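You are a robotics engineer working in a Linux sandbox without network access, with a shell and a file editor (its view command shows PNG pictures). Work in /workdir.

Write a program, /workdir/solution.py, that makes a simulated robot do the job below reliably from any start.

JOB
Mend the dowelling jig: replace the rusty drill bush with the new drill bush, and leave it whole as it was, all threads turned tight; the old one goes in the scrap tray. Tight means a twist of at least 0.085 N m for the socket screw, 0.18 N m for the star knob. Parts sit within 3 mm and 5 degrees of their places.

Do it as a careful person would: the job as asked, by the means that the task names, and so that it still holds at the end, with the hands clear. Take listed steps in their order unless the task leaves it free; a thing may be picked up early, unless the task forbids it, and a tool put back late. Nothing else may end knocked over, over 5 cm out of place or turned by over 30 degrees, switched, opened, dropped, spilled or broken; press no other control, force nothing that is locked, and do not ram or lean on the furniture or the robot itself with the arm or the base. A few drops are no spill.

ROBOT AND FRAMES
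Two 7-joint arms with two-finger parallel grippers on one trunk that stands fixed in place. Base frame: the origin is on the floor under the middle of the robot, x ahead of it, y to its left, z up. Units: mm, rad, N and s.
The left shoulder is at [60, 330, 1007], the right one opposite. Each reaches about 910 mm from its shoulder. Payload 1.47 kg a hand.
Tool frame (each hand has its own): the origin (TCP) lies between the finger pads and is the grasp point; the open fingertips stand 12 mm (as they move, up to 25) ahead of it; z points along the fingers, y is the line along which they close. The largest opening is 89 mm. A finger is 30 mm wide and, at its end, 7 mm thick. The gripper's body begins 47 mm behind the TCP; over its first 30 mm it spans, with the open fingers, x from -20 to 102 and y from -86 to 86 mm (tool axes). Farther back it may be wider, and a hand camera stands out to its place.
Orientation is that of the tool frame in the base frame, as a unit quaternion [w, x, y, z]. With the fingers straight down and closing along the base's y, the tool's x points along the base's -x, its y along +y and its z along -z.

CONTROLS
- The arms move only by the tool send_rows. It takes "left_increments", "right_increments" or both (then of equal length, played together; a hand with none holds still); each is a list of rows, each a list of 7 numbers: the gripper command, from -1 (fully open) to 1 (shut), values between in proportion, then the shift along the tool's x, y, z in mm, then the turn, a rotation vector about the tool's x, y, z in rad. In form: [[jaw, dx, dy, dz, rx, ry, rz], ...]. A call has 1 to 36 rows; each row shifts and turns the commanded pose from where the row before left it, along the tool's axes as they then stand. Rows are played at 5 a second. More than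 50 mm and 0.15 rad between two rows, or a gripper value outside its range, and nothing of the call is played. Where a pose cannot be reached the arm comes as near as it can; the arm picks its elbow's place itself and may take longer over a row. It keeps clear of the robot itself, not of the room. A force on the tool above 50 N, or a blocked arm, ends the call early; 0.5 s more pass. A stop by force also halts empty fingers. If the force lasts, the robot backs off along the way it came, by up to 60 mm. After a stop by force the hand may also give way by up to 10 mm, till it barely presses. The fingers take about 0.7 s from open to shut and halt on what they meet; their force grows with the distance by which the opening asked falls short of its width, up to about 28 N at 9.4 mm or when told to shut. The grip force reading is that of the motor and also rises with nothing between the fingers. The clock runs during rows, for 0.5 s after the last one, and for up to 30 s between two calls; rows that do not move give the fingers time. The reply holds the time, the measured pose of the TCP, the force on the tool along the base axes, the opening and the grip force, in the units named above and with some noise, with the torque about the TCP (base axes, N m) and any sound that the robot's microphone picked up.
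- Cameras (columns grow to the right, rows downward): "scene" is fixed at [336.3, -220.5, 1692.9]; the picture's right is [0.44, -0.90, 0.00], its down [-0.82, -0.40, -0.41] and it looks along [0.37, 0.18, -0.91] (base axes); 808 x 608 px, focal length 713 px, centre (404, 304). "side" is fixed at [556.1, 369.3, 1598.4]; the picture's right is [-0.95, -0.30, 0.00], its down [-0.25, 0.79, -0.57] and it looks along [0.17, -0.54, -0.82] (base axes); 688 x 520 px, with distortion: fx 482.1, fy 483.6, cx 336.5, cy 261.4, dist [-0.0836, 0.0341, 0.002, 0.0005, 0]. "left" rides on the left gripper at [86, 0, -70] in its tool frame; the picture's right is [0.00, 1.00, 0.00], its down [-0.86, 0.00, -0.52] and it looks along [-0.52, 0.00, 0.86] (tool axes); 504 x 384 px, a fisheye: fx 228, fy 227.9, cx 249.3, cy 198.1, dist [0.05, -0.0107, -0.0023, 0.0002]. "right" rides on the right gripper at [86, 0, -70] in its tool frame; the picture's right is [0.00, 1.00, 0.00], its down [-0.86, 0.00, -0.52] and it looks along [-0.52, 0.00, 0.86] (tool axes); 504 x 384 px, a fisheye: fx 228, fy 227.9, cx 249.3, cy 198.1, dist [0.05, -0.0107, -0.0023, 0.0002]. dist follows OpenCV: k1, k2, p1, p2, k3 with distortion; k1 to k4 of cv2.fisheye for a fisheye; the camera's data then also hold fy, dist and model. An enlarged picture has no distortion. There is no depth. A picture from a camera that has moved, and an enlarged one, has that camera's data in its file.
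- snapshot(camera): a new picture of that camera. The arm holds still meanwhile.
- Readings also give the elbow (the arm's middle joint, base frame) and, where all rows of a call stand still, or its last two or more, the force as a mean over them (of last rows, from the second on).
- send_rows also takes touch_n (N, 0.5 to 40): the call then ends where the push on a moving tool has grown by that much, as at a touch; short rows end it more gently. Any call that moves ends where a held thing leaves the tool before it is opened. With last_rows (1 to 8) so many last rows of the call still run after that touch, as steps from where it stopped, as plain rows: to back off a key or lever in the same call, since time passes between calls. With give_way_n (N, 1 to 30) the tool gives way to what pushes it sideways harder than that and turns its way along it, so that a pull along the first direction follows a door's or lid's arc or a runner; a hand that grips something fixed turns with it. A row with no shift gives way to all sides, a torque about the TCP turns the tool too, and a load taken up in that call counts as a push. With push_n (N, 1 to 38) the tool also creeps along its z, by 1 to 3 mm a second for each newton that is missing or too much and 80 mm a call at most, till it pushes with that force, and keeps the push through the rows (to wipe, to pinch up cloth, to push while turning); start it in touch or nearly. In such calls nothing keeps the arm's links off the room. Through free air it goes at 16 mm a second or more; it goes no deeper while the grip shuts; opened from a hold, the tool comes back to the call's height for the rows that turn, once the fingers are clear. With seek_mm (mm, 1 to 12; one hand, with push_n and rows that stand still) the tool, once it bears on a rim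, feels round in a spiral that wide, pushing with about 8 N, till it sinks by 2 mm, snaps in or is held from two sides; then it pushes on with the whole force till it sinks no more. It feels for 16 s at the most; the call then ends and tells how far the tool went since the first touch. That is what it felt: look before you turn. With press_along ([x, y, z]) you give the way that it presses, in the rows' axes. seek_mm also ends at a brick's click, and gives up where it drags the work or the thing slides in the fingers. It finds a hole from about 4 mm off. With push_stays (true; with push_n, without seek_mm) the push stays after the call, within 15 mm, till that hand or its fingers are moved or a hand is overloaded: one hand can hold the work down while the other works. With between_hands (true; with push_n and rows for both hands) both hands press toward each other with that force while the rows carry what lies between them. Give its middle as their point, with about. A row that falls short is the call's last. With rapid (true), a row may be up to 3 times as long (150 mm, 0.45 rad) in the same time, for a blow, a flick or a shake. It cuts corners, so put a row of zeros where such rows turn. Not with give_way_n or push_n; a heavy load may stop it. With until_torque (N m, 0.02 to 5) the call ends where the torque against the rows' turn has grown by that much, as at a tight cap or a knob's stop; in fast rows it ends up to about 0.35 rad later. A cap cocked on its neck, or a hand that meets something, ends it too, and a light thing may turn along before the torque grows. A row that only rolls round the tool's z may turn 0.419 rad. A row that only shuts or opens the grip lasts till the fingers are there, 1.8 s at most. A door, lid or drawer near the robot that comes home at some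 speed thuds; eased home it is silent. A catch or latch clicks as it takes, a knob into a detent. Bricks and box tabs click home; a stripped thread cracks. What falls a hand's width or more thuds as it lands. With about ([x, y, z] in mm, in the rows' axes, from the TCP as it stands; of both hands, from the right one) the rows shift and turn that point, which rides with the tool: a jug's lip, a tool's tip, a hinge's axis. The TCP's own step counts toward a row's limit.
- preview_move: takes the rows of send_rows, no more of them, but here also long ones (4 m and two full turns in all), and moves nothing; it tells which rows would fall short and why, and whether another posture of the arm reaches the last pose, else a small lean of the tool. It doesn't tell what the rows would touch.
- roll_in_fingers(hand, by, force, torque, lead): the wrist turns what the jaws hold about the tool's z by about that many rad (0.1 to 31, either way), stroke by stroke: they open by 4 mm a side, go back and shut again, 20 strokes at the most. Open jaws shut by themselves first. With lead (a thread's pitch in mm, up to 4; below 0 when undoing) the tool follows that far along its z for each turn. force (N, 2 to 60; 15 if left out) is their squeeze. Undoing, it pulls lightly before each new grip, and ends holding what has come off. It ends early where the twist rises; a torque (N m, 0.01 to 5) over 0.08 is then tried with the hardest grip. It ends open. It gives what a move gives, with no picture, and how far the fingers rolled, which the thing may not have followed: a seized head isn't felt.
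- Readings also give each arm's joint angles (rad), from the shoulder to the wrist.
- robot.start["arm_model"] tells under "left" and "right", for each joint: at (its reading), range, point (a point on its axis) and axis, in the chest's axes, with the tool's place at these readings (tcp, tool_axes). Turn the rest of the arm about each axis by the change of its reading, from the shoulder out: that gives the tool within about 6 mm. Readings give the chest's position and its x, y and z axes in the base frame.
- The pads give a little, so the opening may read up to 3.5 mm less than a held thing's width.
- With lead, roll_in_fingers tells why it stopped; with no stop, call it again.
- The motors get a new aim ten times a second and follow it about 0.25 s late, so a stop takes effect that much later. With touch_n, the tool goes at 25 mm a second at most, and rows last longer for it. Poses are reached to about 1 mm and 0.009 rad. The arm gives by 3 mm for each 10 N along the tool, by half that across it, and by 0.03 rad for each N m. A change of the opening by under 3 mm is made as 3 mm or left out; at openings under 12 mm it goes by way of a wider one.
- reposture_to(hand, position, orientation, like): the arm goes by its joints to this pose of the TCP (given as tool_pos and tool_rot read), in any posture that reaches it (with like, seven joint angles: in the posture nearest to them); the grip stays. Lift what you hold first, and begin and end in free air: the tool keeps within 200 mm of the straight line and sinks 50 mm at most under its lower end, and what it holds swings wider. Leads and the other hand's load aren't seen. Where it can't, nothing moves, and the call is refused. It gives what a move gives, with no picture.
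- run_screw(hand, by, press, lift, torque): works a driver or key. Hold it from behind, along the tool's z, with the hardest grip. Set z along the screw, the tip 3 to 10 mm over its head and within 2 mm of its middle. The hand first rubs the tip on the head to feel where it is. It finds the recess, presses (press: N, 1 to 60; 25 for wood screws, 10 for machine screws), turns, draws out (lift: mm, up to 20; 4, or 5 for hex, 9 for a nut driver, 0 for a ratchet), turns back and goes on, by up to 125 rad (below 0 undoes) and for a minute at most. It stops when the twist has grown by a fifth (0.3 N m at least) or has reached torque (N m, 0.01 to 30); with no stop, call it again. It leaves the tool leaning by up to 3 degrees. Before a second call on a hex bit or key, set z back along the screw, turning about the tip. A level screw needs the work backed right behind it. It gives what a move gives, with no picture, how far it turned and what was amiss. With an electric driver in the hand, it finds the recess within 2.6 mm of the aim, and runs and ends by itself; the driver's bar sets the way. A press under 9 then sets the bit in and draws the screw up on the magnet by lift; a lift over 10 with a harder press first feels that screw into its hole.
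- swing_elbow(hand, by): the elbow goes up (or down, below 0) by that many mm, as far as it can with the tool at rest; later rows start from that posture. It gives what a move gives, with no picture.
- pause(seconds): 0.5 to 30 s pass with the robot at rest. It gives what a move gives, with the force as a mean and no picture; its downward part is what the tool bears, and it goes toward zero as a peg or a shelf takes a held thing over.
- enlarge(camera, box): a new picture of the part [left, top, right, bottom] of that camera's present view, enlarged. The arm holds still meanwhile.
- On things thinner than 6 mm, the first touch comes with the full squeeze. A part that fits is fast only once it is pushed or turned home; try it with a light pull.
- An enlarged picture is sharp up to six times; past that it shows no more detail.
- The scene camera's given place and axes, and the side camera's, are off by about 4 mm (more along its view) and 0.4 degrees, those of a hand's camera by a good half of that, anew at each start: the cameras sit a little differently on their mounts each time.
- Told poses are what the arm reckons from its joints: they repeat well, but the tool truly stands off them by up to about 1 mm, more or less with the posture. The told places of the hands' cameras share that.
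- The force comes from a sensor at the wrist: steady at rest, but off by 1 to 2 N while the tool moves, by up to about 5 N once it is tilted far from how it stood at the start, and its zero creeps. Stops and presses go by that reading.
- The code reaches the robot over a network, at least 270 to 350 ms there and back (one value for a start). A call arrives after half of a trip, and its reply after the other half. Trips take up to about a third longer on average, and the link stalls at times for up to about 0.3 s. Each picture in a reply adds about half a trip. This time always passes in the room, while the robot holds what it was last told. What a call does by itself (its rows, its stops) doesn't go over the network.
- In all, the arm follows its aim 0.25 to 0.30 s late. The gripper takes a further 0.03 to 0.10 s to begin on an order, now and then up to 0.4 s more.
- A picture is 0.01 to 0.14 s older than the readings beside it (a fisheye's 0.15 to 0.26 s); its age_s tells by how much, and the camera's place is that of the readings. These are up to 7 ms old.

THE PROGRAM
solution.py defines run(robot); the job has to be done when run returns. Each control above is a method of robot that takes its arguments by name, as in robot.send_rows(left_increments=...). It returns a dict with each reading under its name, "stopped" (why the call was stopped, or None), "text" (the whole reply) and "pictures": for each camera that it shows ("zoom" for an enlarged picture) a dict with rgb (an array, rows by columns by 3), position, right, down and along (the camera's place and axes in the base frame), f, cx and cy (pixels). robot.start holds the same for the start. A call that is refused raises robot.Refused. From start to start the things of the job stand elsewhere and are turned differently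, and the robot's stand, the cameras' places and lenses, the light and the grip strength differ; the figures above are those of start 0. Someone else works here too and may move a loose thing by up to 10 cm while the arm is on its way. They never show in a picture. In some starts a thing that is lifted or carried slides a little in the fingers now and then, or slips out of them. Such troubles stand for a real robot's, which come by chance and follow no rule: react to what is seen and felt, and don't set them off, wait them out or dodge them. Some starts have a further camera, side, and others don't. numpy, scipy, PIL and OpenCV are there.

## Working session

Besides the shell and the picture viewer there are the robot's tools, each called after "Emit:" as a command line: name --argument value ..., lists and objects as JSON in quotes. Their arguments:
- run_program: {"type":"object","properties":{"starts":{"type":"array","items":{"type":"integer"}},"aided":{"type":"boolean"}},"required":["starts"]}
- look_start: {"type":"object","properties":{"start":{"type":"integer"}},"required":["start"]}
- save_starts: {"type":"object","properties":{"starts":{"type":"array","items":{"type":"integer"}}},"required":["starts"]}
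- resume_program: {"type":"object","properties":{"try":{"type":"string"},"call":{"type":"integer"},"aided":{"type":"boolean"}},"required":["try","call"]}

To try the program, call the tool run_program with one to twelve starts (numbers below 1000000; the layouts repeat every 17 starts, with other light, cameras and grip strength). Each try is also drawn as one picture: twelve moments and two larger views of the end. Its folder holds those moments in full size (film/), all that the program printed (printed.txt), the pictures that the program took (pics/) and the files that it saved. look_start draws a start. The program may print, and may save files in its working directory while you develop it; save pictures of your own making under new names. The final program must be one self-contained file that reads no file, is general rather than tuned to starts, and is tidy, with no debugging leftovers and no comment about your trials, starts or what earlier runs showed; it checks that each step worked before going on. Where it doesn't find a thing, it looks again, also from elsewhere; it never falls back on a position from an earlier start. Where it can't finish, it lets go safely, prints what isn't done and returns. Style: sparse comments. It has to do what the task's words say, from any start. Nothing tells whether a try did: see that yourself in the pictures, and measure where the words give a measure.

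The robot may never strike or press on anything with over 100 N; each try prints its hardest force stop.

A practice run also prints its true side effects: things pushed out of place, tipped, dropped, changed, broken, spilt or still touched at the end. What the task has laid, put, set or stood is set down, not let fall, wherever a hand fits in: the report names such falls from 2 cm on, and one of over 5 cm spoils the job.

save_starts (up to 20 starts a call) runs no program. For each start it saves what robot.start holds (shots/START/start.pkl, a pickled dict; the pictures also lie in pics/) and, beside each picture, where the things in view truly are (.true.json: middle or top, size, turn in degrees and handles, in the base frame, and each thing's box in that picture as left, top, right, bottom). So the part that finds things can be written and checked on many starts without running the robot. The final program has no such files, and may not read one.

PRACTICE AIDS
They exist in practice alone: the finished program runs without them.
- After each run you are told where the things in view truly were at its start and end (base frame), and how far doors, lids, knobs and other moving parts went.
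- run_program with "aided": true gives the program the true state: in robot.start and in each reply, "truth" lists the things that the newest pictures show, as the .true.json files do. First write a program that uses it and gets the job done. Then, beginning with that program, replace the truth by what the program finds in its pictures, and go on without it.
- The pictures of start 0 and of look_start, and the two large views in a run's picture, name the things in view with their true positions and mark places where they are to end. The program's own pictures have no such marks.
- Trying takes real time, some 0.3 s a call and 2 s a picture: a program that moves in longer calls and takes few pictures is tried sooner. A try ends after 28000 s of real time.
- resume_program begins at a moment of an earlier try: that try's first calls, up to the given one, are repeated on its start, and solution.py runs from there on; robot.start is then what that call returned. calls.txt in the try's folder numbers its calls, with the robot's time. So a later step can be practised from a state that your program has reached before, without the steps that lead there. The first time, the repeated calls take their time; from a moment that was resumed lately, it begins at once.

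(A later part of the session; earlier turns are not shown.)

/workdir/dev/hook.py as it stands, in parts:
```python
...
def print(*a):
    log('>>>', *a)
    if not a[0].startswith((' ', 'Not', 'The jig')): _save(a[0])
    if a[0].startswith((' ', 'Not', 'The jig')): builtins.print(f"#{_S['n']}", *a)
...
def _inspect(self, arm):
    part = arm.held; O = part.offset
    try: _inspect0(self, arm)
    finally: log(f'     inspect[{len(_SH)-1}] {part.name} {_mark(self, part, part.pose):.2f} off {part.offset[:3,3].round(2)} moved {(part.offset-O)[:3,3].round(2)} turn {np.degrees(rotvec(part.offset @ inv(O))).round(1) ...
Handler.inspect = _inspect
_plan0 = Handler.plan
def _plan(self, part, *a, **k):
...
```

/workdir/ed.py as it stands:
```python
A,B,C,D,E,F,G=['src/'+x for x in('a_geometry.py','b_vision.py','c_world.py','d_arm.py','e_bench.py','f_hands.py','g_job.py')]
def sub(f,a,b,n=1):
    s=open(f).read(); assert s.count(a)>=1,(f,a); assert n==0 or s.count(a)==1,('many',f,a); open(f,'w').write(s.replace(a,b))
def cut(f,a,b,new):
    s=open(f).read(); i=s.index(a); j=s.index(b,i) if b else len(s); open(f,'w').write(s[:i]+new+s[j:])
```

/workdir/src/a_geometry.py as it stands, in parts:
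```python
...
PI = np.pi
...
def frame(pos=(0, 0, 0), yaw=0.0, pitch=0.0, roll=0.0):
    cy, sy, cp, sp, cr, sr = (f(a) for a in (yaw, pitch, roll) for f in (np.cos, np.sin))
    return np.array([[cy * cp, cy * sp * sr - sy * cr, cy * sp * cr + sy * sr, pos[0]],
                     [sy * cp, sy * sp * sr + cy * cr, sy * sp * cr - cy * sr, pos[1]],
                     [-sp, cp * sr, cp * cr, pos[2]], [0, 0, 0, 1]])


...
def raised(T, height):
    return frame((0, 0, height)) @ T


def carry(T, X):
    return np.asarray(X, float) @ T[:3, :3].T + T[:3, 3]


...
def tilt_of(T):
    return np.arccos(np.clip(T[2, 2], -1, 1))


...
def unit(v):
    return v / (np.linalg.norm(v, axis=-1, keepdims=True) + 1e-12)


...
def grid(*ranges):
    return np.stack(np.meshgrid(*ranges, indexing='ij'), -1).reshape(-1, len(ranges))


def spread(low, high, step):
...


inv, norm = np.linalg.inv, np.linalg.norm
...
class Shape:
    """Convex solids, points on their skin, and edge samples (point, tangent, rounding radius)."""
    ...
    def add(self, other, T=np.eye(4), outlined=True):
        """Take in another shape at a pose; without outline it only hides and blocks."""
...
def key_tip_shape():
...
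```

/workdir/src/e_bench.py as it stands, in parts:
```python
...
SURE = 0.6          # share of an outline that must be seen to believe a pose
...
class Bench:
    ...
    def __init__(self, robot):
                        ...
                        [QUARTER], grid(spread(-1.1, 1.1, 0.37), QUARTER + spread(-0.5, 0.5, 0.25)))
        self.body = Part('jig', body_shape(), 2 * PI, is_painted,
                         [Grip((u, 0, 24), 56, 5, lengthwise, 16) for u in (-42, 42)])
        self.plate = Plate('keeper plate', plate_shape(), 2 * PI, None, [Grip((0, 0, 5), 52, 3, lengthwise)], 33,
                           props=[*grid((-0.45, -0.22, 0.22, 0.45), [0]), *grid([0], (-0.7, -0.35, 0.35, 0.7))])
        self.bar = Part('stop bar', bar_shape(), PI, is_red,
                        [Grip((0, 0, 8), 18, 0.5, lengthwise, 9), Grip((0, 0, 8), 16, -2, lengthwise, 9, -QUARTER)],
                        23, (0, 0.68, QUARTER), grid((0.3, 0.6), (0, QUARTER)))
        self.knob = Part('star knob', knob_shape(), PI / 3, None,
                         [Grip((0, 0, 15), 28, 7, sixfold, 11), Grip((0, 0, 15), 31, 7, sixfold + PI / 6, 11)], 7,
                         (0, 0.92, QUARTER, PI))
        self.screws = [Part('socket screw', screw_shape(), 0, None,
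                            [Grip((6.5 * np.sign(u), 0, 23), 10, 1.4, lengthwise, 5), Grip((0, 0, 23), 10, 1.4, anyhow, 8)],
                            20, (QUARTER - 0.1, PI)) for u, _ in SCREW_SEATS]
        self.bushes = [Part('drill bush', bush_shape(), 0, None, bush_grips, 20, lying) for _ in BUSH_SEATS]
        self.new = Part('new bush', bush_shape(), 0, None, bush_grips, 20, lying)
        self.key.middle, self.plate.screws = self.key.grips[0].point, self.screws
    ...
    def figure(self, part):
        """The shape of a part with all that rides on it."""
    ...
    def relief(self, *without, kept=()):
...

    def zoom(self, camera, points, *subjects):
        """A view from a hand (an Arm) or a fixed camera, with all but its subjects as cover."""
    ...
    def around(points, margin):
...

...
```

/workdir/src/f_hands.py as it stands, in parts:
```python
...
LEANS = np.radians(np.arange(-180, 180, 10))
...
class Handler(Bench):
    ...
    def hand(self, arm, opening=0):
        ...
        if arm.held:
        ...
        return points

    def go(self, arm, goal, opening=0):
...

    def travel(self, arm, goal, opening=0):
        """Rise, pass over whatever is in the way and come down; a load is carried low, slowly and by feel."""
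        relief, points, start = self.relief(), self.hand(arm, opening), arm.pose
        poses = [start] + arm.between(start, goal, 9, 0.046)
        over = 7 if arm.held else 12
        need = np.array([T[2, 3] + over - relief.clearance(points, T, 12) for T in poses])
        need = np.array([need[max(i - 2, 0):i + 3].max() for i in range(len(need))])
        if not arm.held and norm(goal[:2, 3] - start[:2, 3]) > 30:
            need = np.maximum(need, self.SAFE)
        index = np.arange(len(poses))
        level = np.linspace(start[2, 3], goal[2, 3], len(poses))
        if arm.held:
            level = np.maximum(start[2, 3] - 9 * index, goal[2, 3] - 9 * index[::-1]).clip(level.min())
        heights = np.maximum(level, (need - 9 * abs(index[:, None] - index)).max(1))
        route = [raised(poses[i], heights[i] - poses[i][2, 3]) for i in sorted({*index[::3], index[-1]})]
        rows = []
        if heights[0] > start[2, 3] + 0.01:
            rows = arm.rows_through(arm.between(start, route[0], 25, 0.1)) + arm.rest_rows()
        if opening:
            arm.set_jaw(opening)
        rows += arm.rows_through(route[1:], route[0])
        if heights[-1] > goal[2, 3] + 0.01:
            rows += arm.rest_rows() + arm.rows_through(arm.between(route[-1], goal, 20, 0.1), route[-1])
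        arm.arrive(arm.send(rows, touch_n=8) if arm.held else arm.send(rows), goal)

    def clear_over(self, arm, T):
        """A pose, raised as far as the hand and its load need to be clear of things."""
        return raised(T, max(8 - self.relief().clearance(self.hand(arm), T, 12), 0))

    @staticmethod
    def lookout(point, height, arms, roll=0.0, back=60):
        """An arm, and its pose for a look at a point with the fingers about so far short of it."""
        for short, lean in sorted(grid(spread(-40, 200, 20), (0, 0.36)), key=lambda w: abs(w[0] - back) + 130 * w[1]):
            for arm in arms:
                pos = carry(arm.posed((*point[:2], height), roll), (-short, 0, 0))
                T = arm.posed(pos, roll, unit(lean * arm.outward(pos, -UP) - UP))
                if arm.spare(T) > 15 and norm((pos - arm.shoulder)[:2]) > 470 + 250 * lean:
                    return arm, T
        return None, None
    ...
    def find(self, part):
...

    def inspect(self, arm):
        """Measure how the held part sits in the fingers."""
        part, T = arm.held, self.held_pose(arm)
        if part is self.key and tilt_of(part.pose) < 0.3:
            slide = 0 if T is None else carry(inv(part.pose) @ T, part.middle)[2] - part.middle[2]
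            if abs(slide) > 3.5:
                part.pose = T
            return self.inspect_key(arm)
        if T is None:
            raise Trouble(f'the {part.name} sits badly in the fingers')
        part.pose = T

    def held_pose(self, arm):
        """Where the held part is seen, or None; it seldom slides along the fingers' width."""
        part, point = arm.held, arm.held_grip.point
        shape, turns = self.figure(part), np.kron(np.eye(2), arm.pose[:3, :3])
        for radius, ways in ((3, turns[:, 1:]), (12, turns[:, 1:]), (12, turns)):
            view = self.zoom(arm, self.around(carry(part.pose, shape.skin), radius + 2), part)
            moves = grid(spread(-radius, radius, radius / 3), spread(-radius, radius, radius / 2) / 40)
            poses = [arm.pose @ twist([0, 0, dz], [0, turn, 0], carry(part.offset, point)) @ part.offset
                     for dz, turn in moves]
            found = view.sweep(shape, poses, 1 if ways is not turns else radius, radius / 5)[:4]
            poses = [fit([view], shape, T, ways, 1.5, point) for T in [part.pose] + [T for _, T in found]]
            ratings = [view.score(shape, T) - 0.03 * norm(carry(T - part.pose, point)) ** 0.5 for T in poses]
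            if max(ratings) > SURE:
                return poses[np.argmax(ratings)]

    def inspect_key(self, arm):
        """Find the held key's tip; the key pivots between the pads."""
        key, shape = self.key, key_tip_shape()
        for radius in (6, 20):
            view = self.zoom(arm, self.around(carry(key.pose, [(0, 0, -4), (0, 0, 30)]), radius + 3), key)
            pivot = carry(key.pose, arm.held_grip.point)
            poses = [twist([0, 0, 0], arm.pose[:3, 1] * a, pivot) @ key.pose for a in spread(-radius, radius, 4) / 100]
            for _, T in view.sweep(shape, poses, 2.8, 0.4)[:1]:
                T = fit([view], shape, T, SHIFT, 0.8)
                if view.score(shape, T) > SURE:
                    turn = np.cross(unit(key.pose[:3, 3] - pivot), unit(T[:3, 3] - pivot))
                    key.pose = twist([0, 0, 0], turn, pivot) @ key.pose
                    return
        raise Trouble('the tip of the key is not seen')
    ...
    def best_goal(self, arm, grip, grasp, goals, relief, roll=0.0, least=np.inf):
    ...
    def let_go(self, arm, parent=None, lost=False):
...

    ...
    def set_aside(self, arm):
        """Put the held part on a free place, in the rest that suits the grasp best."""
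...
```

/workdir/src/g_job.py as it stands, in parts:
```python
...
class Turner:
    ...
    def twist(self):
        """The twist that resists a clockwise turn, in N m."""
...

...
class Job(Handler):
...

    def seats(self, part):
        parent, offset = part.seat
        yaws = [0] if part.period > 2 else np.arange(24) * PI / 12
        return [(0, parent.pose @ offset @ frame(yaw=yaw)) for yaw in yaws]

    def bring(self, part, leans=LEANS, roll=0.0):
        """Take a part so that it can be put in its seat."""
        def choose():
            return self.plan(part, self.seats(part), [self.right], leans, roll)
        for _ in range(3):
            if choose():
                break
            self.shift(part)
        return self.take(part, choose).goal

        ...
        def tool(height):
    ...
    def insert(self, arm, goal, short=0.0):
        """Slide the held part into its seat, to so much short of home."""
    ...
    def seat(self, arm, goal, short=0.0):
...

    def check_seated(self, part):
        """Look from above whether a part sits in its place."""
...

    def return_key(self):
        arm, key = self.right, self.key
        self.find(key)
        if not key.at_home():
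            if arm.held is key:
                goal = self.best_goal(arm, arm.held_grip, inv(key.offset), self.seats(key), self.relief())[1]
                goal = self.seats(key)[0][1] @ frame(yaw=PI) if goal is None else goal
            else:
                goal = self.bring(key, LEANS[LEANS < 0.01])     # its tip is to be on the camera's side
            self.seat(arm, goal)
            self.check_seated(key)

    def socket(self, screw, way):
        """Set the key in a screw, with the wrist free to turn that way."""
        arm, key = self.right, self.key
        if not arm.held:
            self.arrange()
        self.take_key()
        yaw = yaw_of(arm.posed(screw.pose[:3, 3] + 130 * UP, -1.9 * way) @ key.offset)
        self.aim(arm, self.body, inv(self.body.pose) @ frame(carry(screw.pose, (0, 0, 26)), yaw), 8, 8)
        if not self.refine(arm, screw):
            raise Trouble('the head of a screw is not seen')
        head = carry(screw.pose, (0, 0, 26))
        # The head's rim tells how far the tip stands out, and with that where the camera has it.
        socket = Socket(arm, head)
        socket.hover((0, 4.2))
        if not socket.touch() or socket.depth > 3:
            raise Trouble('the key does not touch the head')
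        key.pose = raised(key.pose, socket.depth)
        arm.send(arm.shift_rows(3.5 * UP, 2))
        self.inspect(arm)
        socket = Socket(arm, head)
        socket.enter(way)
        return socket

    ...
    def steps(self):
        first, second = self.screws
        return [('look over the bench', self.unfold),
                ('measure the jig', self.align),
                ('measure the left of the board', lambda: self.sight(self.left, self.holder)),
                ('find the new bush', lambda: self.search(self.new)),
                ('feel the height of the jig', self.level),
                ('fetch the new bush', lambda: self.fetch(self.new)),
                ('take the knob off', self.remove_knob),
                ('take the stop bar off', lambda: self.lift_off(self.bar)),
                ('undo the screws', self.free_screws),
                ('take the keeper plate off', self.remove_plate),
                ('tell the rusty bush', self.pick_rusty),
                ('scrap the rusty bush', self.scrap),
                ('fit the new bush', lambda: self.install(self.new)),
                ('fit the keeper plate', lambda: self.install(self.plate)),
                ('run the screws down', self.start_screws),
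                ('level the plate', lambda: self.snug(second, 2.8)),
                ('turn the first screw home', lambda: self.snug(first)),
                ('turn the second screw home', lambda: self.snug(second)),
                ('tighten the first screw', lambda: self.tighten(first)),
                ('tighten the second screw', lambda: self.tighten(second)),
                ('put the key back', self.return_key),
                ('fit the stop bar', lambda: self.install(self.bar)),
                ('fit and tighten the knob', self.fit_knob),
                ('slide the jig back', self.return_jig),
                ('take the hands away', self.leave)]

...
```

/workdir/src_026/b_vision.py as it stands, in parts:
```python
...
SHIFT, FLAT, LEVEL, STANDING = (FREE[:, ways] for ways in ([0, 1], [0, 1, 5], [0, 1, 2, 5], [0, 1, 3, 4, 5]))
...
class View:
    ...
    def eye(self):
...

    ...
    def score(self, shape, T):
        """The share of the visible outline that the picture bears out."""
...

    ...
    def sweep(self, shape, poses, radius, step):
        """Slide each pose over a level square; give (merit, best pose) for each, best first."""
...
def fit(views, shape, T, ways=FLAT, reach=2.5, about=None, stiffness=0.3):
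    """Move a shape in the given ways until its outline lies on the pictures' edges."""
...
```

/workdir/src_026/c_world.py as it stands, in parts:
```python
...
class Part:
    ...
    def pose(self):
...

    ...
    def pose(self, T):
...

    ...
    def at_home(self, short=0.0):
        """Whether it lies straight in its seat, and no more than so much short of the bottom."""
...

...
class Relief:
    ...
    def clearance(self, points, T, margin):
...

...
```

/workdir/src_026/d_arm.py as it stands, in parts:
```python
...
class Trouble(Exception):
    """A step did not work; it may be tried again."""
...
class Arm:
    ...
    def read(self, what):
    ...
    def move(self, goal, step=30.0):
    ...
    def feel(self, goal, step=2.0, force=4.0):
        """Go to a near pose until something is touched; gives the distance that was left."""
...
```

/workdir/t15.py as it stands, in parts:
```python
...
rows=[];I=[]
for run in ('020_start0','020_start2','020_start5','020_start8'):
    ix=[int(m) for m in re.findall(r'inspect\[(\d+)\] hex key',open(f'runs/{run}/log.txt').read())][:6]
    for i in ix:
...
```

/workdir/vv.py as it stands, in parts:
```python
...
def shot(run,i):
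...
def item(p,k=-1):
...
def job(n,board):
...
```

View /workdir/m.png

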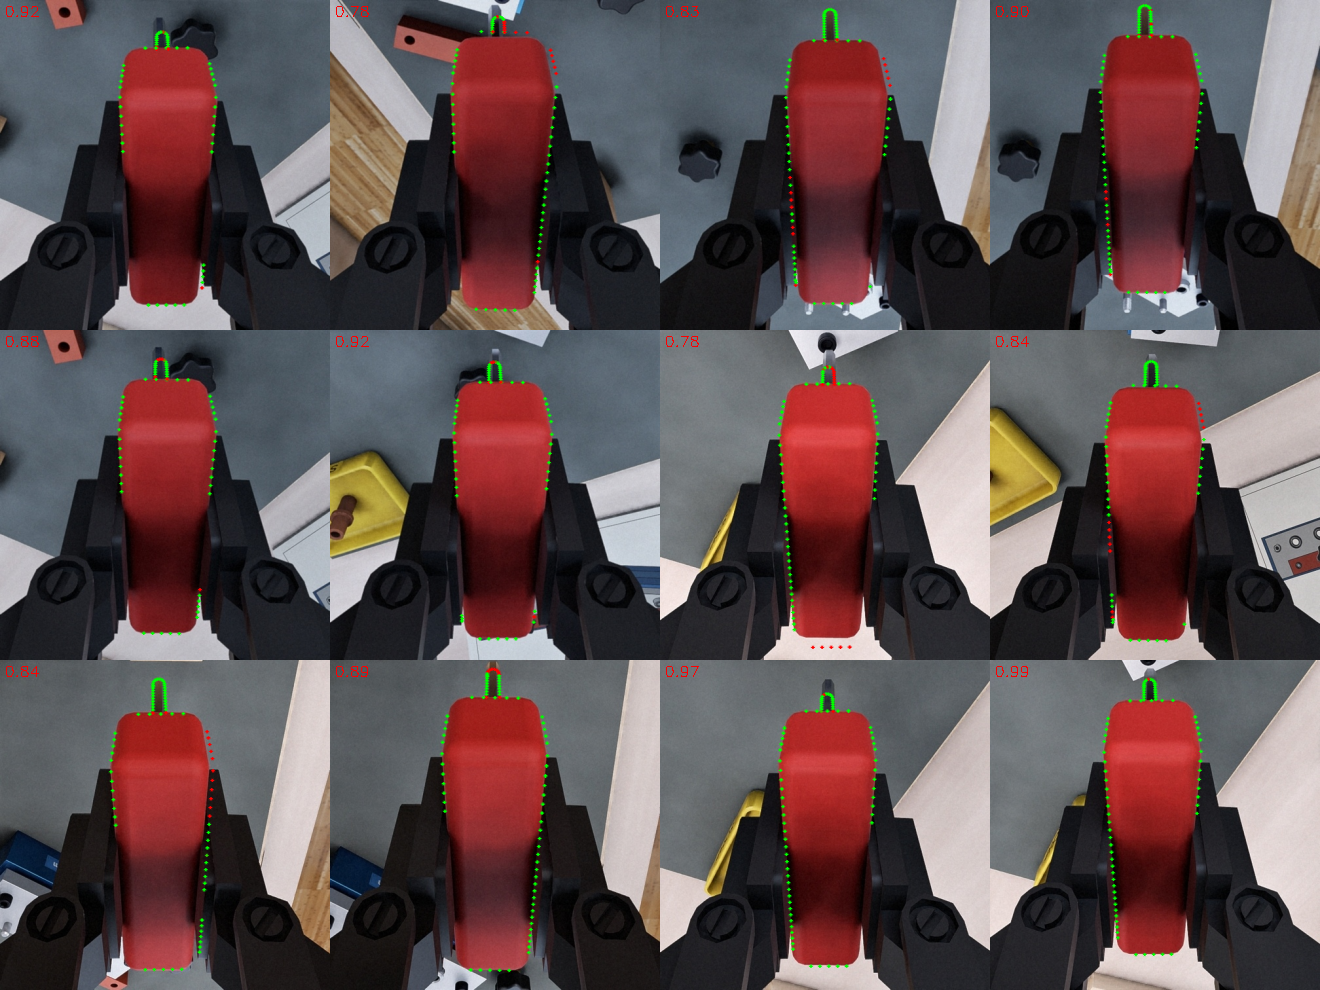

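```bash
cd /workdir; cat > t16.py <<'EOF'
exec(open('vv.py').read())
import re
J=job(0,(705,-100))
class FA: pass
def held_pose(self, arm, W, passes, pen):
    part, point = arm.held, arm.held_grip.point
    shape, turns = self.fig, np.kron(np.eye(2), arm.pose[:3, :3])
    s=Shape().add(shape)
    across = abs(s.edges[:, 3:6] @ part.offset[1, :3]) > 0.7
    s.edges=np.repeat(s.edges, 1+W*across, 0); shape=s
    for radius, k in passes:
        ways = turns[:, k:]
        view = self.zoom()
        moves = grid(spread(-radius, radius, 2 if radius>3 else 1), spread(-radius, radius, 2 if radius>3 else 1.5) / 40)
        poses = [arm.pose @ twist([0, 0, dz], [0, turn, 0], carry(part.offset, point)) @ part.offset for dz, turn in moves]
        found = view.sweep(shape, poses, 1 if k else radius, 1.0 if k else 2.4)[:5]
        poses = [fit([view], shape, T, ways, 1.5, point) for T in [part.pose] + [T for _, T in found]]
        ratings = [view.score(shape, T) - pen * norm(carry(T - part.pose, point)) ** 0.5 for T in poses]
        if max(ratings) > SURE:
            return poses[np.argmax(ratings)], max(ratings)
    return None, 0
P={'hex key':J.key,'keeper plate':J.plate,'stop bar':J.bar,'star knob':J.knob,'new bush':J.new}
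cases=[]
for run,names in [(r,['hex key']) for r in ('020_start0','020_start2','020_start5','020_start8')]+[(f'025_start{n}',['keeper plate','stop bar','star knob','new bush']) for n in (1,5,8,2)]+[(f'024_start{n}',['keeper plate','stop bar','star knob','new bush']) for n in range(17)]:
    try: txt=open(f'runs/{run}/log.txt').read()
    except: continue
    for name in names:
        for i in [int(m) for m in re.findall(r'inspect\[(\d+)\] '+name,txt)][:3 if name=='hex key' else 1]: cases.append((name,run,i))
cases.sort()
for name,run,i in cases:
    v,p=shot(run,i); _,T,sh=item(p); part=P[name]
    a=FA(); a.pose=p['tool']; a.held=part; a.held_grip=part.grips[0]; J.zoom=lambda *k: v
    J.fig=part.shape if name=='hex key' else sh
    part.parent=a; o=inv(a.pose)@T
    if name=='hex key':
        o=frame((0,0,1))@inv(part.grips[0].tool(0 if o[0,0]>0 else PI))
        c=np.array([t for t in p['truth'] if 'hex key' in t['name']][0]['centre']); mid=(0,0,56)
    else: mid=part.middle; c=carry(T,mid)
    line=f'{name[:8]:8} {run:11} {i:3} '
    for W,passes,pen in ((0,((3,1),(12,1),(12,0)),.03),(3,((12,1),(12,0)),.02)):
        for dz in (0,6,-6):
            part.offset=frame((0,0,dz))@o; t=time.time()
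            F,r=held_pose(J,a,W,passes,pen)
            e=None if F is None else a.pose[:3,:3].T@(carry(F,mid)-c)
            line+='   none      ' if F is None else f' {e[0]:4.1f},{e[2]:4.1f} {r:.2f}'
        line+=' |'
    print(line,f'{time.time()-t:.1f}s',flush=True)
EOF
timeout 550 python3 t16.py
```

```text
hex key  020_start0   53  -3.8, 2.8 0.93 -1.4, 5.0 0.89 -0.6, 1.0 0.78 | -1.4, 5.1 0.86 -1.4, 5.1 0.85 -1.4, 5.1 0.83 | 0.3s
hex key  020_start0   54  -3.6, 1.3 0.74 -3.1, 8.8 0.65 -0.7,-0.5 0.70 | -0.7,-0.5 0.81 -0.7,-0.5 0.78 -0.7,-0.5 0.81 | 0.4s
hex key  020_start0   56  -0.9, 0.6 0.78 -1.5, 3.7 0.77 -0.9, 0.6 0.78 | -0.9, 0.6 0.88 -0.9, 0.6 0.85 -0.9, 0.6 0.87 | 0.3s
hex key  020_start2   54  -2.0, 0.3 0.84  2.5, 4.1 0.74 -2.0, 0.4 0.85 | -8.0,-3.0 0.85 -8.0,-3.0 0.83 -8.0,-3.0 0.87 | 0.4s
hex key  020_start2   55  -2.4, 0.4 0.80 -3.5, 6.0 0.75 -0.6,-0.7 0.77 | -0.5,-0.7 0.83 -0.5,-0.7 0.80 -7.9,-3.4 0.84 | 0.4s
hex key  020_start2   57  -1.8, 0.1 0.79 -3.6, 9.2 0.72 -1.0,-0.9 0.78 | -1.8, 0.1 0.85 -1.8, 0.1 0.83 -1.8, 0.1 0.84 | 0.3s
hex key  020_start5   56  -1.1, 0.8 0.77 -3.7, 2.4 0.72 -3.2, 0.1 0.72 | -7.1,-1.7 0.85 -7.1,-1.7 0.83 -7.1,-1.7 0.85 | 0.4s
hex key  020_start5   57  -3.4, 2.9 0.90 -6.0, 4.5 0.82 -5.1, 1.7 0.74 | -3.6, 3.0 0.87 -3.6, 3.0 0.85 -3.6, 3.0 0.84 | 0.4s
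hex key  020_start5   59  -2.9, 3.1 0.87 -2.9, 3.1 0.84 -1.1,-0.1 0.79 | -1.2, 0.0 0.87 -1.2, 0.0 0.85 -9.0,-1.6 0.87 | 0.3s
hex key  020_start8   56  -4.4, 1.9 0.74 -2.7, 5.4 0.63 -0.8,-2.0 0.72 | -16.8,-7.1 0.67  0.5,-1.3 0.69 -16.8,-7.1 0.70 | 0.3s
hex key  020_start8   57  -4.0, 2.3 0.89 -5.3, 3.1 0.84 -4.8, 0.6 0.78 | -3.1, 1.7 0.81 -3.1, 1.7 0.78 -10.5,-1.7 0.88 | 0.4s
hex key  020_start8   59  -2.1, 1.5 0.86  1.2, 5.3 0.83  0.4,-0.1 0.74 | -4.4, 2.7 0.88 -4.4, 2.7 0.87 -4.4, 2.7 0.86 | 0.3s
keeper p 024_start10  42  -0.0,-0.0 0.84 -1.3, 1.8 0.61 -0.0,-0.0 0.77 |  0.0, 0.0 0.86  0.0, 0.0 0.81  0.0, 0.0 0.81 | 0.5s
keeper p 024_start13  49  -0.0,-0.0 0.87 -0.0,-0.0 0.79  1.0,-1.0 0.79 |  0.0, 0.2 0.84  0.0, 0.2 0.80  0.0, 0.2 0.80 | 0.5s
keeper p 024_start15  40  -0.0, 0.0 0.90 -0.9, 1.0 0.71  1.2,-2.0 0.72 |  0.0, 0.1 0.89  0.0, 0.1 0.85  0.0, 0.1 0.85 | 0.5s
keeper p 024_start2   41  -0.0,-0.0 0.95 -1.3, 1.8 0.68  1.3,-2.3 0.61 | -0.0,-0.1 0.93 -0.0,-0.1 0.88 -0.0,-0.1 0.88 | 0.6s
keeper p 024_start5   29  -0.0, 0.0 0.79 -1.2, 2.0 0.63 -0.0, 0.0 0.72 | -0.0,-0.1 0.78 -0.0,-0.1 0.74 -0.0,-0.1 0.74 | 0.5s
keeper p 024_start6   41  -0.0,-0.0 0.90 -1.3, 1.7 0.63  1.3,-2.2 0.64 |  0.0, 0.0 0.89  0.0, 0.0 0.84  0.0, 0.0 0.84 | 0.5s
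keeper p 024_start8   42  -0.0, 0.0 0.85 -0.0, 0.0 0.77  1.2,-2.0 0.66 |  0.0, 0.1 0.85  0.0, 0.1 0.80  0.0, 0.1 0.80 | 0.5s
keeper p 025_start1   40  -0.0, 0.0 0.86 -0.9, 1.1 0.67  0.9,-1.2 0.72 |  0.0, 0.1 0.87  0.0, 0.1 0.83  0.0, 0.1 0.83 | 0.5s
keeper p 025_start2   41  -0.0, 0.0 0.93 -1.3, 2.1 0.69  1.3,-2.1 0.67 |  0.0, 0.0 0.94  0.0, 0.0 0.89  0.0, 0.0 0.89 | 0.7s
keeper p 025_start5   42   0.0, 0.0 0.90 -0.9, 1.2 0.79  0.9,-2.2 0.64 | -0.0,-0.0 0.91 -0.0,-0.0 0.86 -0.0,-0.0 0.86 | 0.5s
keeper p 025_start8   42  -0.0, 0.0 0.86 -0.0, 0.0 0.79  1.2,-1.8 0.69 |  0.0, 0.1 0.86  0.0, 0.1 0.82  0.0, 0.1 0.82 | 0.5s
new bush 024_start10  37  -0.0,-0.0 0.92 -1.3, 2.0 0.82  1.3,-1.8 0.78 |  0.0,-0.0 0.93  0.0,-0.0 0.88  0.0,-0.0 0.88 | 0.4s
new bush 024_start13  44  -0.0,-0.0 0.87 -1.1, 1.6 0.77  0.8,-1.7 0.72 |  0.0,-0.1 0.87  0.0,-0.1 0.82  0.9,-1.4 0.83 | 0.6s
new bush 024_start15  35   0.0,-0.0 0.82 -1.1, 1.8 0.78  0.8,-1.4 0.75 |  0.0,-0.0 0.81  0.9,-1.2 0.78  0.9,-1.2 0.79 | 0.4s
new bush 024_start2   36  -1.2, 1.7 0.86 -1.2, 1.9 0.80  1.2,-1.7 0.81 | -1.2, 1.8 0.89 -1.2, 1.8 0.88 -1.2, 1.8 0.87 | 0.4s
new bush 024_start6   36  -0.8, 1.2 0.87 -1.2, 2.0 0.76  1.1,-1.7 0.74 | -0.0,-0.0 0.83 -0.0,-0.0 0.78 -0.0,-0.0 0.78 | 0.6s
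new bush 024_start8   37  -0.8, 1.2 0.88 -1.2, 1.9 0.81  1.4,-2.3 0.72 | -0.0,-0.0 0.83 -0.0,-0.0 0.78  0.8,-1.2 0.79 | 0.6s
new bush 025_start1   35  -0.9, 1.3 0.81 -0.9, 1.4 0.82  0.8,-1.3 0.72 | -0.9, 1.3 0.82 -0.9, 1.3 0.80 -0.9, 1.3 0.79 | 0.4s
new bush 025_start2   36  -0.0, 0.0 0.87 -1.2, 2.0 0.79  1.3,-1.8 0.74 |  0.0, 0.0 0.89  0.0, 0.0 0.84  0.0, 0.0 0.84 | 0.4s
new bush 025_start5   37   0.0,-0.0 0.81 -1.1, 1.7 0.76  1.2,-2.2 0.65 |  0.9,-1.2 0.82  0.9,-1.2 0.79  0.9,-1.2 0.80 | 0.6s
new bush 025_start8   37  -0.9, 1.3 0.89 -0.9, 1.5 0.78  1.3,-2.4 0.70 | -0.9, 1.2 0.85 -0.9, 1.2 0.83 -1.0, 1.4 0.85 | 0.8s
star kno 024_start10  78   0.0,-0.0 0.90 -1.6, 1.5 0.79  1.7,-1.7 0.72 |  0.0, 0.0 0.89  0.0, 0.0 0.84  0.0, 0.0 0.84 | 0.9s
star kno 024_start13  85  -0.0,-0.0 0.87 -1.5, 1.4 0.82  1.2,-1.9 0.69 | -0.0, 0.0 0.87 -1.4, 1.3 0.82 -0.0, 0.0 0.81 | 0.8s
star kno 024_start15  76   0.0, 0.0 0.79 -1.6, 1.5 0.71  1.4,-1.4 0.71 |  0.0,-0.0 0.85  0.0,-0.0 0.81  0.0,-0.0 0.81 | 0.9s
star kno 024_start2   77   1.0,-0.9 0.88 -1.5, 1.4 0.79  1.4,-1.3 0.84 |  1.4,-1.3 0.90  1.4,-1.3 0.87  1.4,-1.3 0.88 | 0.8s
star kno 024_start6   77  -1.0, 1.0 0.85 -1.4, 1.4 0.85  1.3,-1.4 0.74 | -1.4, 1.4 0.88 -1.4, 1.4 0.86 -1.4, 1.4 0.85 | 0.8s
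star kno 024_start8   78   0.0,-0.0 0.83 -1.4, 1.3 0.75  1.3,-1.2 0.75 |  1.0,-1.0 0.82  1.0,-1.0 0.80  1.0,-1.0 0.80 | 0.8s
star kno 025_start1   78   0.0, 0.0 0.83 -1.4, 1.3 0.78  1.3,-1.3 0.74 |  0.0, 0.0 0.85  0.0, 0.0 0.81  0.0, 0.0 0.81 | 0.6s
star kno 025_start2   77   0.0,-0.0 0.91 -1.5, 1.5 0.78  1.4,-1.4 0.83 |  0.0, 0.0 0.91  0.0, 0.0 0.86  0.0, 0.0 0.86 | 0.8s
star kno 025_start5   78  -0.0, 0.0 0.92 -1.5, 1.5 0.70  1.7,-1.7 0.77 |  0.6,-0.5 0.88  0.6,-0.5 0.85  0.6,-0.5 0.85 | 0.8s
star kno 025_start8   78  -0.0, 0.0 0.86 -1.4, 1.3 0.71  1.3,-1.2 0.76 | -0.0, 0.0 0.82 -0.0, 0.0 0.77 -0.0, 0.0 0.77 | 0.6s
stop bar 024_start10  73   0.0,-0.0 0.99 -1.4, 1.8 0.87  1.4,-1.5 0.93 | -0.0, 0.0 0.99  0.0, 0.0 0.95  1.4,-1.6 0.95 | 0.5s
stop bar 024_start13  80  -0.0, 0.0 0.99 -1.0, 1.2 0.93  1.0,-1.5 0.88 |  0.0, 0.0 0.99 -1.0, 1.3 0.96  0.0, 0.0 0.95 | 0.7s
stop bar 024_start15  71   0.0,-0.0 0.97 -0.9, 1.1 0.91  0.9,-1.2 0.90 |  0.0, 0.0 0.98  0.0, 0.0 0.94  0.0, 0.0 0.94 | 0.7s
stop bar 024_start2   72   0.0, 0.0 0.98 -1.4, 1.6 0.92  1.4,-1.5 0.83 |  0.0,-0.0 0.99 -1.4, 1.7 0.94  0.0,-0.0 0.94 | 0.7s
stop bar 024_start6   72  -0.0, 0.0 1.00 -1.4, 1.7 0.93  1.4,-1.5 0.82 |  0.0,-0.0 1.00  0.0,-0.0 0.95  0.0,-0.0 0.95 | 0.6s
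stop bar 024_start8   73   0.0,-0.0 1.00 -1.4, 1.4 0.85  1.4,-1.4 0.88 | -0.0, 0.0 1.00 -0.0, 0.0 0.95 -0.0, 0.0 0.95 | 0.7s
stop bar 025_start1   73   0.0, 0.0 0.97 -1.0, 1.2 0.92  1.0,-1.1 0.87 | -0.0, 0.0 0.98 -1.0, 1.2 0.95 -0.0, 0.0 0.94 | 0.7s
stop bar 025_start2   72   0.0, 0.0 0.97 -1.4, 1.6 0.91  1.4,-1.5 0.82 |  0.0,-0.0 0.99 -1.4, 1.7 0.94  0.0,-0.0 0.94 | 0.7s
stop bar 025_start5   73  -0.0,-0.0 0.99 -1.0, 1.2 0.93  1.0,-1.1 0.87 | -0.0,-0.0 0.99 -1.0, 1.2 0.95 -0.0,-0.0 0.95 | 0.7s
stop bar 025_start8   73  -0.0,-0.0 1.00 -1.3, 1.5 0.93  1.3,-1.4 0.83 | -0.0,-0.0 0.99 -1.3, 1.6 0.95 -0.0,-0.0 0.95 | 0.7s
```

```bash
cd /workdir; cat > t17.py <<'EOF'
exec(open('vv.py').read())
import re
J=job(0,(705,-100)); key=J.key
class FA: pass
for run in ('020_start0','020_start2','020_start5','020_start8'):
    ix=[int(m) for m in re.findall(r'inspect\[(\d+)\] hex key',open(f'runs/{run}/log.txt').read())][:7]
    for i in ix:
        v,p=shot(run,i); name,T,_=item(p)
        t=[t for t in p['truth'] if 'hex key' in t['name']]
        if not t: continue
        c=np.array(t[0]['centre'])
        a=FA(); a.pose=p['tool']; a.held=key; a.held_grip=key.grips[0]
        J.zoom=lambda *k: v
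        key.parent=a; o=inv(a.pose)@T
        key.offset=frame((0,0,1))@inv(key.grips[0].tool(0 if o[0,0]>0 else PI))
        try: J.inspect_key(a)
        except Trouble: print(run,i,'no tip'); continue
        shape=Shape().add(key.shape); shape.edges=np.repeat(shape.edges[abs(shape.edges[:,4])>0.7],3,0)
        P=key.pose; pivot=carry(P,key.middle)
        def along(s):
            tip=P[:3,3]+s*unit(P[:3,3]-v.eye)
            return twist(tip-P[:3,3],np.cross(P[:3,2],unit(pivot-tip)),P[:3,3])@P
        S=np.arange(-8,9); r=[v.score(shape,along(s)) for s in S]
        print(run,i,'dz0 %.1f'%(carry(P,(0,0,56))-c)[2],''.join('%3d'%(10*x) if x>.05 else '  .' for x in r),'tilt %.0f'%np.degrees(tilt_of(P)),t[0].get('tilt'))
EOF
timeout 550 python3 t17.py
```

```text
020_start0 53 dz0 -2.9   3  3  3  3  3  7  7  2  8  8  7  5  6  3  4  4  4 tilt 1 1
020_start0 54 dz0 -2.9   7  6  4  5 10  8  6  4  4  5  5  6  4  5  5  5  5 tilt 6 5
020_start0 56 dz0 -3.2   5  4  7  8  9  6  2  3  3  3  4  5  5  4  4  3  4 tilt 0 2
020_start0 58 dz0 -3.5   3  4  5  7  9  8  3  4  5  4  4  4  4  4  5  5  4 tilt 2 3
020_start0 62 dz0 -1.7   4  4  4  3  3  3  7  6  4  5  7  8  5  4  5  5  4 tilt 2 2
020_start0 63 dz0 -3.1   4  3  3  4  4  3  7  6  6  7  7  4  6  6  5  4  4 tilt 1 1
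020_start0 65 dz0 -2.7   3  4  5  5  3 10  8  6  2  4  3  3  4  4  4  4  3 tilt 2 2
020_start2 54 dz0 -1.6   4  3  3  3  3  7  7  6  7  3  4  4  5  5  4  5  5 tilt 2 2
020_start2 55 dz0 -1.7   3  3  4  3  4  9  6  3  3  5  5  5  6  4  5  4  4 tilt 0 1
020_start2 57 dz0 -2.0   4  5  4  4  6 10  6  3  3  3  3  3  3  3  4  3  4 tilt 1 1
020_start2 59 dz0 -1.7   4  2  0  2  4 10  7  1  2  1  1  1  1  3  3  3  1 tilt 5 6
020_start2 65 dz0 -1.1   5  5  4  4  4  3  3  8  5  4  4  7  7  5  3  4  3 tilt 2 2
020_start2 66 dz0 -1.4   3  3  3  2  4  4  7  7  3  4  6  6  3  4  4  4  4 tilt 5 4
020_start2 68 dz0 -1.0   5  7  6  4  6  5  7  4  6  7  4  3  3  3  3  4  4 tilt 4 4
020_start5 56 dz0 -2.1   2  3  3  3  3  4  7  6  6  5  3  3  3  4  3  4  3 tilt 2 2
020_start5 57 dz0 -1.9   2  2  2  2  1  2  2  5  3  3  2  3  4  5  1  1  3 tilt 2 2
020_start5 59 dz0 -2.2   5  5  5  3  3  2 10  7  6  3  3  3  3  3  3  3  3 tilt 2 1
020_start5 61 dz0 -2.4   4  4  4  5  4  2 10  7  5  2  3  3  3  4  3  3  4 tilt 3 3
020_start5 65 dz0 -1.2   4  3  3  3  3  4  4  7 10  6  5  3  3  3  4  4  3 tilt 2 1
020_start5 66 dz0 -1.1   3  4  3  3  3  3  4  5  6  3  2  6  6  6  3  3  5 tilt 4 4
020_start5 68 dz0 -1.5   2  3  3  4  4  2  8  8  2  2  1  2  2  3  2  2  3 tilt 5 5
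020_start8 56 dz0 -2.3   2  2  2  6  5  7  6  5  4  4  3  3  4  4  3  3  4 tilt 1 2
020_start8 57 dz0 -1.9   4  5  4  5  4  2  5  9  5  5  3  3  3  3  3  4  3 tilt 2 2
020_start8 59 dz0 -1.3   3  3  2  2  3  3  6  6  4  6  6  2  2  2  2  1  2 tilt 6 6
020_start8 61 dz0 -2.4   5  5  4  3  3  4  6  7  6  5  2  2  3  3  3  4  3 tilt 3 2
020_start8 63 dz0 -2.5   5  4  4  4  3  7  7  6  6  3  2  3  2  3  3  3  3 tilt 3 3
020_start8 64 dz0 -2.5   4  3  4  5  5  6  6  7  6  5  5  3  2  3  3  3  4 tilt 3 3
020_start8 66 dz0 -2.3   5  6  6  4  4  7  6  6  6  4  2  3  2  2  3  3  3 tilt 2 1
```

```bash
cd /workdir; sed -i 's/moves = grid(spread(-radius, radius, 2 if radius>3 else 1), spread(-radius, radius, 2 if radius>3 else 1.5) \/ 40)/moves = grid(spread(-radius, radius, 1.5), spread(-radius, radius, 2) \/ 40)/; s/found = view.sweep(shape, poses, 1 if k else radius, 1.0 if k else 2.4)/found = view.sweep(shape, poses, 0 if k else radius, 2.0)/; s/((0,((3,1),(12,1),(12,0)),.03),(3,((12,1),(12,0)),.02))/((0,((12,1),(12,0)),.03),(3,((12,1),(12,0)),.03))/; s/for dz in (0,6,-6)/for dz in (0,6.7,-2.2)/' t16.py; timeout 550 python3 t16.py | awk 'NR>12 && (NR%2==0)'
```

```text
keeper p 024_start13  49   0.0,-0.0 0.88 -0.0, 0.0 0.79  0.0,-0.0 0.84 |  0.0, 0.2 0.84  0.0, 0.2 0.78  0.0, 0.2 0.80 | 0.7s
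keeper p 024_start2   41  -0.0,-0.0 0.95 -0.0, 0.0 0.88 -0.0, 0.0 0.91 | -0.0,-0.1 0.93 -0.0,-0.1 0.86 -0.0,-0.1 0.89 | 0.8s
keeper p 024_start6   41  -0.0,-0.0 0.90  0.0, 0.0 0.82 -0.0, 0.0 0.85 |  0.0, 0.0 0.88  0.0, 0.1 0.81  0.0, 0.0 0.84 | 0.6s
keeper p 025_start1   40   0.0, 0.0 0.86  0.0, 0.0 0.78  0.0, 0.0 0.81 |  0.0, 0.1 0.87  0.0, 0.2 0.82 -0.0, 0.2 0.85 | 0.7s
keeper p 025_start5   42  -0.0, 0.0 0.90 -0.0, 0.0 0.83 -0.0, 0.0 0.86 | -0.0,-0.0 0.92 -0.0,-0.0 0.84 -0.0,-0.0 0.87 | 0.6s
new bush 024_start10  37  -0.0,-0.0 0.92  0.0,-0.1 0.84  0.0,-0.1 0.87 | -0.0,-0.0 0.93  0.0,-0.1 0.87  0.0,-0.1 0.90 | 0.6s
new bush 024_start15  35   0.0,-0.0 0.82 -0.0, 0.0 0.76 -0.0, 0.0 0.79 |  0.0,-0.0 0.81  0.0,-0.0 0.76  0.0,-0.1 0.79 | 0.5s
new bush 024_start6   36  -0.0, 0.2 0.88 -0.0, 0.0 0.77 -0.0, 0.0 0.80 | -0.0,-0.0 0.83 -0.0,-0.0 0.76 -0.0, 0.0 0.80 | 0.6s
new bush 025_start1   35   0.0,-0.0 0.80  0.0,-0.0 0.74  0.0,-0.0 0.77 |  0.0,-0.0 0.81  0.0,-0.0 0.75  0.0,-0.0 0.78 | 0.5s
new bush 025_start5   37   0.0, 0.0 0.84 -0.0, 0.1 0.77 -0.0, 0.1 0.80 |  0.0,-0.0 0.81 -0.0, 0.0 0.75 -0.0, 0.1 0.78 | 0.5s
star kno 024_start10  78   0.0,-0.0 0.90  0.0,-0.0 0.82  0.0,-0.0 0.86 |  0.0, 0.0 0.89  0.0, 0.0 0.81  0.0, 0.0 0.85 | 0.5s
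star kno 024_start15  76   0.0, 0.0 0.79  0.0,-0.0 0.71 -0.0,-0.0 0.74 |  0.0,-0.0 0.85  0.0,-0.0 0.78  0.0,-0.0 0.81 | 0.6s
star kno 024_start6   77   0.0,-0.0 0.83  0.0,-0.0 0.75  0.0,-0.0 0.78 |  0.0, 0.0 0.84  0.0, 0.0 0.75  0.0, 0.0 0.78 | 0.6s
star kno 025_start1   78   0.0,-0.0 0.82  0.0, 0.0 0.75  0.0, 0.0 0.78 |  0.0, 0.0 0.85  0.0, 0.0 0.78  0.0, 0.0 0.81 | 0.7s
star kno 025_start5   78  -0.0, 0.0 0.91 -0.0, 0.0 0.82 -0.0, 0.0 0.87 |  0.0, 0.0 0.88  0.0, 0.0 0.81  0.0, 0.0 0.86 | 0.7s
stop bar 024_start10  73   0.0,-0.0 0.99 -0.0,-0.0 0.91  0.0,-0.0 0.95 |  0.0, 0.0 0.99 -0.0, 0.0 0.92  0.0, 0.0 0.95 | 0.6s
stop bar 024_start15  71  -0.0, 0.0 0.97 -0.0, 0.0 0.90  0.0,-0.1 0.93 | -0.0, 0.0 0.98 -0.0, 0.0 0.91  0.0, 0.0 0.94 | 0.6s
stop bar 024_start6   72   0.0, 0.0 1.00  0.0, 0.1 0.92  0.0, 0.0 0.95 |  0.0,-0.0 1.00 -0.0,-0.0 0.92  0.0,-0.0 0.96 | 0.6s
stop bar 025_start1   73   0.0, 0.0 0.97  0.0, 0.0 0.89 -0.0,-0.0 0.93 | -0.0, 0.0 0.98 -0.0, 0.1 0.91  0.0, 0.0 0.94 | 0.6s
stop bar 025_start5   73  -0.0,-0.0 0.99 -0.0, 0.0 0.92 -0.0,-0.0 0.95 | -0.0,-0.0 0.99 -0.0,-0.0 0.92 -0.0,-0.0 0.95 | 0.4s
```

```bash
cd /workdir; cat > /tmp/e3.py <<'EOF'
exec(open('ed.py').read())
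cut(F,"    def inspect(self, arm):","    @staticmethod\n    def grasps", '''    def inspect(self, arm):
        """Measure how the held part sits in the fingers; of the upright key, the tip counts."""
        if arm.held is self.key and tilt_of(self.key.pose) < 0.3:
            seen = self.fit_tip(arm) or self.fit_held(arm) and self.fit_tip(arm)
        else:
            seen = self.fit_held(arm)
        if not seen:
            raise Trouble(f'the {arm.held.name} sits badly in the fingers')

    def fit_held(self, arm):
        """A held part slides along the fingers and pivots between them; seldom does it slide across."""
        part, point = arm.held, arm.held_grip.point
        shape, turns = self.figure(part), np.kron(np.eye(2), arm.pose[:3, :3])
        for pivot, across, ways in ((0.3, 0, turns[:, 1:]), (0.7, 0, turns[:, 1:]), (0.3, 12, turns)):
            view = self.zoom(arm, self.around(carry(part.pose, shape.skin), 30 * pivot + across), part)
            poses = [arm.pose @ twist([0, 0, dz], [0, turn, 0], carry(part.offset, point)) @ part.offset
                     for dz, turn in grid(spread(-12, 12, 1.5), spread(-pivot, pivot, 0.05))]
            found = view.sweep(shape, poses, across, 2.0)[:5]
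            poses = [fit([view], shape, T, ways, 1.5, point) for T in [part.pose] + [T for _, T in found]]
            ratings = [view.score(shape, T) - 0.03 * norm(carry(T - part.pose, point)) ** 0.5 for T in poses]
            if max(ratings) > SURE:
                part.pose = poses[np.argmax(ratings)]
                return True
        return False

    def fit_tip(self, arm):
        key, shape = self.key, key_tip_shape()
        for radius in (6, 20):
            view = self.zoom(arm, self.around(carry(key.pose, [(0, 0, -4), (0, 0, 30)]), radius + 3), key)
            pivot = carry(key.pose, arm.held_grip.point)
            poses = [twist([0, 0, 0], arm.pose[:3, 1] * a, pivot) @ key.pose for a in spread(-radius, radius, 4) / 100]
            for _, T in view.sweep(shape, poses, 2.8, 0.4)[:1]:
                T = fit([view], shape, T, SHIFT, 0.8)
                if view.score(shape, T) > SURE:
                    turn = np.cross(unit(key.pose[:3, 3] - pivot), unit(T[:3, 3] - pivot))
                    key.pose = twist([0, 0, 0], turn, pivot) @ key.pose
                    return True
        return False

''')
sub(F,"over = 7 if arm.held else 12","over = 10 if arm.held else 12")
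sub(F,"max(8 - self.relief().clearance(self.hand(arm), T, 12), 0))","max(10.5 - self.relief().clearance(self.hand(arm), T, 12), 0))")
# seats
cut(G,"    def seats(self, part):","    def bring", '''    def seats(self, part):
        """(cost, pose) of a part in its seat; the key may go in askew, to be taken anew from there."""
        parent, offset = part.seat
        yaws = [(0, yaw) for yaw in np.arange(24) * PI / 12]
        if part.period > 2:
            yaws = [(0, 0)] + [(10, PI)] * (part.period < 4) + [(30, yaw) for _, yaw in yaws if part is self.key]
        return [(cost, parent.pose @ offset @ frame(yaw=yaw)) for cost, yaw in yaws]

''')
sub(G,"""        part = arm.held
        self.insert(arm, goal, short)
        self.let_go(arm, part.seat[0])
        part.offset = raised(part.seat[1], short)
""","""        part, (parent, offset) = arm.held, arm.held.seat
        if part.period:
            offset = inv(parent.pose) @ goal
        self.insert(arm, goal, short)
        self.let_go(arm, parent)
        part.offset = raised(offset, short)
""")
cut(G,"    def return_key(self):","    def socket(", '''    def gauge_key(self, arm, goal):
        """Learn how far the key has slid in the fingers, by a touch on the top of its block."""
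        key = self.key

        def tool(height):
            return raised(goal, key.travel + height) @ inv(key.offset) @ frame((0, 11, 0))
        self.go(arm, tool(18))
        self.inspect(arm)
        arm.move(tool(18))
        longer = arm.feel(tool(-8), 2, 2) - 8
        key.pose = raised(key.pose, -longer)
        arm.move(raised(arm.pose, 12))

    def return_key(self):
        arm, key = self.right, self.key
        for _ in range(4):
            self.find(key)
            if key.at_home():
                return
            if arm.held is key:
                goal = self.best_goal(arm, arm.held_grip, inv(key.offset), self.seats(key), self.relief())[1]
            else:
                goal = self.bring(key, LEANS[LEANS < 0.01])     # its tip is to be on the camera's side
            if goal is None:
                self.set_aside(arm)
            else:
                self.gauge_key(arm, goal)
                self.seat(arm, goal)
                self.check_seated(key)
        raise Trouble('the key is not back in its block')

''')
EOF
python3 /tmp/e3.py; grep -n "inspect" src/*.py dev/hook.py | cut -c1-140
```

```text
src/f_hands.py:189:    def inspect(self, arm):
src/g_job.py:431:        self.inspect(arm)
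src/g_job.py:541:        self.inspect(arm)
src/g_job.py:583:        self.inspect(arm)
src/g_job.py:658:                self.inspect(arm)
dev/hook.py:15:        if f.f_code.co_name not in ('send', 'follow', 'call', '_call', 'attempt', '<lambda>', 'w', 'enlarge', 'picture', 'zoo
dev/hook.py:73:_inspect0 = Handler.inspect
dev/hook.py:74:def _inspect(self, arm):
dev/hook.py:76:    try: _inspect0(self, arm)
dev/hook.py:77:    finally: log(f'     inspect[{len(_SH)-1}] {part.name} {_mark(self, part, part.pose):.2f} off {part.offset[:3,3].round(2)}
dev/hook.py:78:Handler.inspect = _inspect
```

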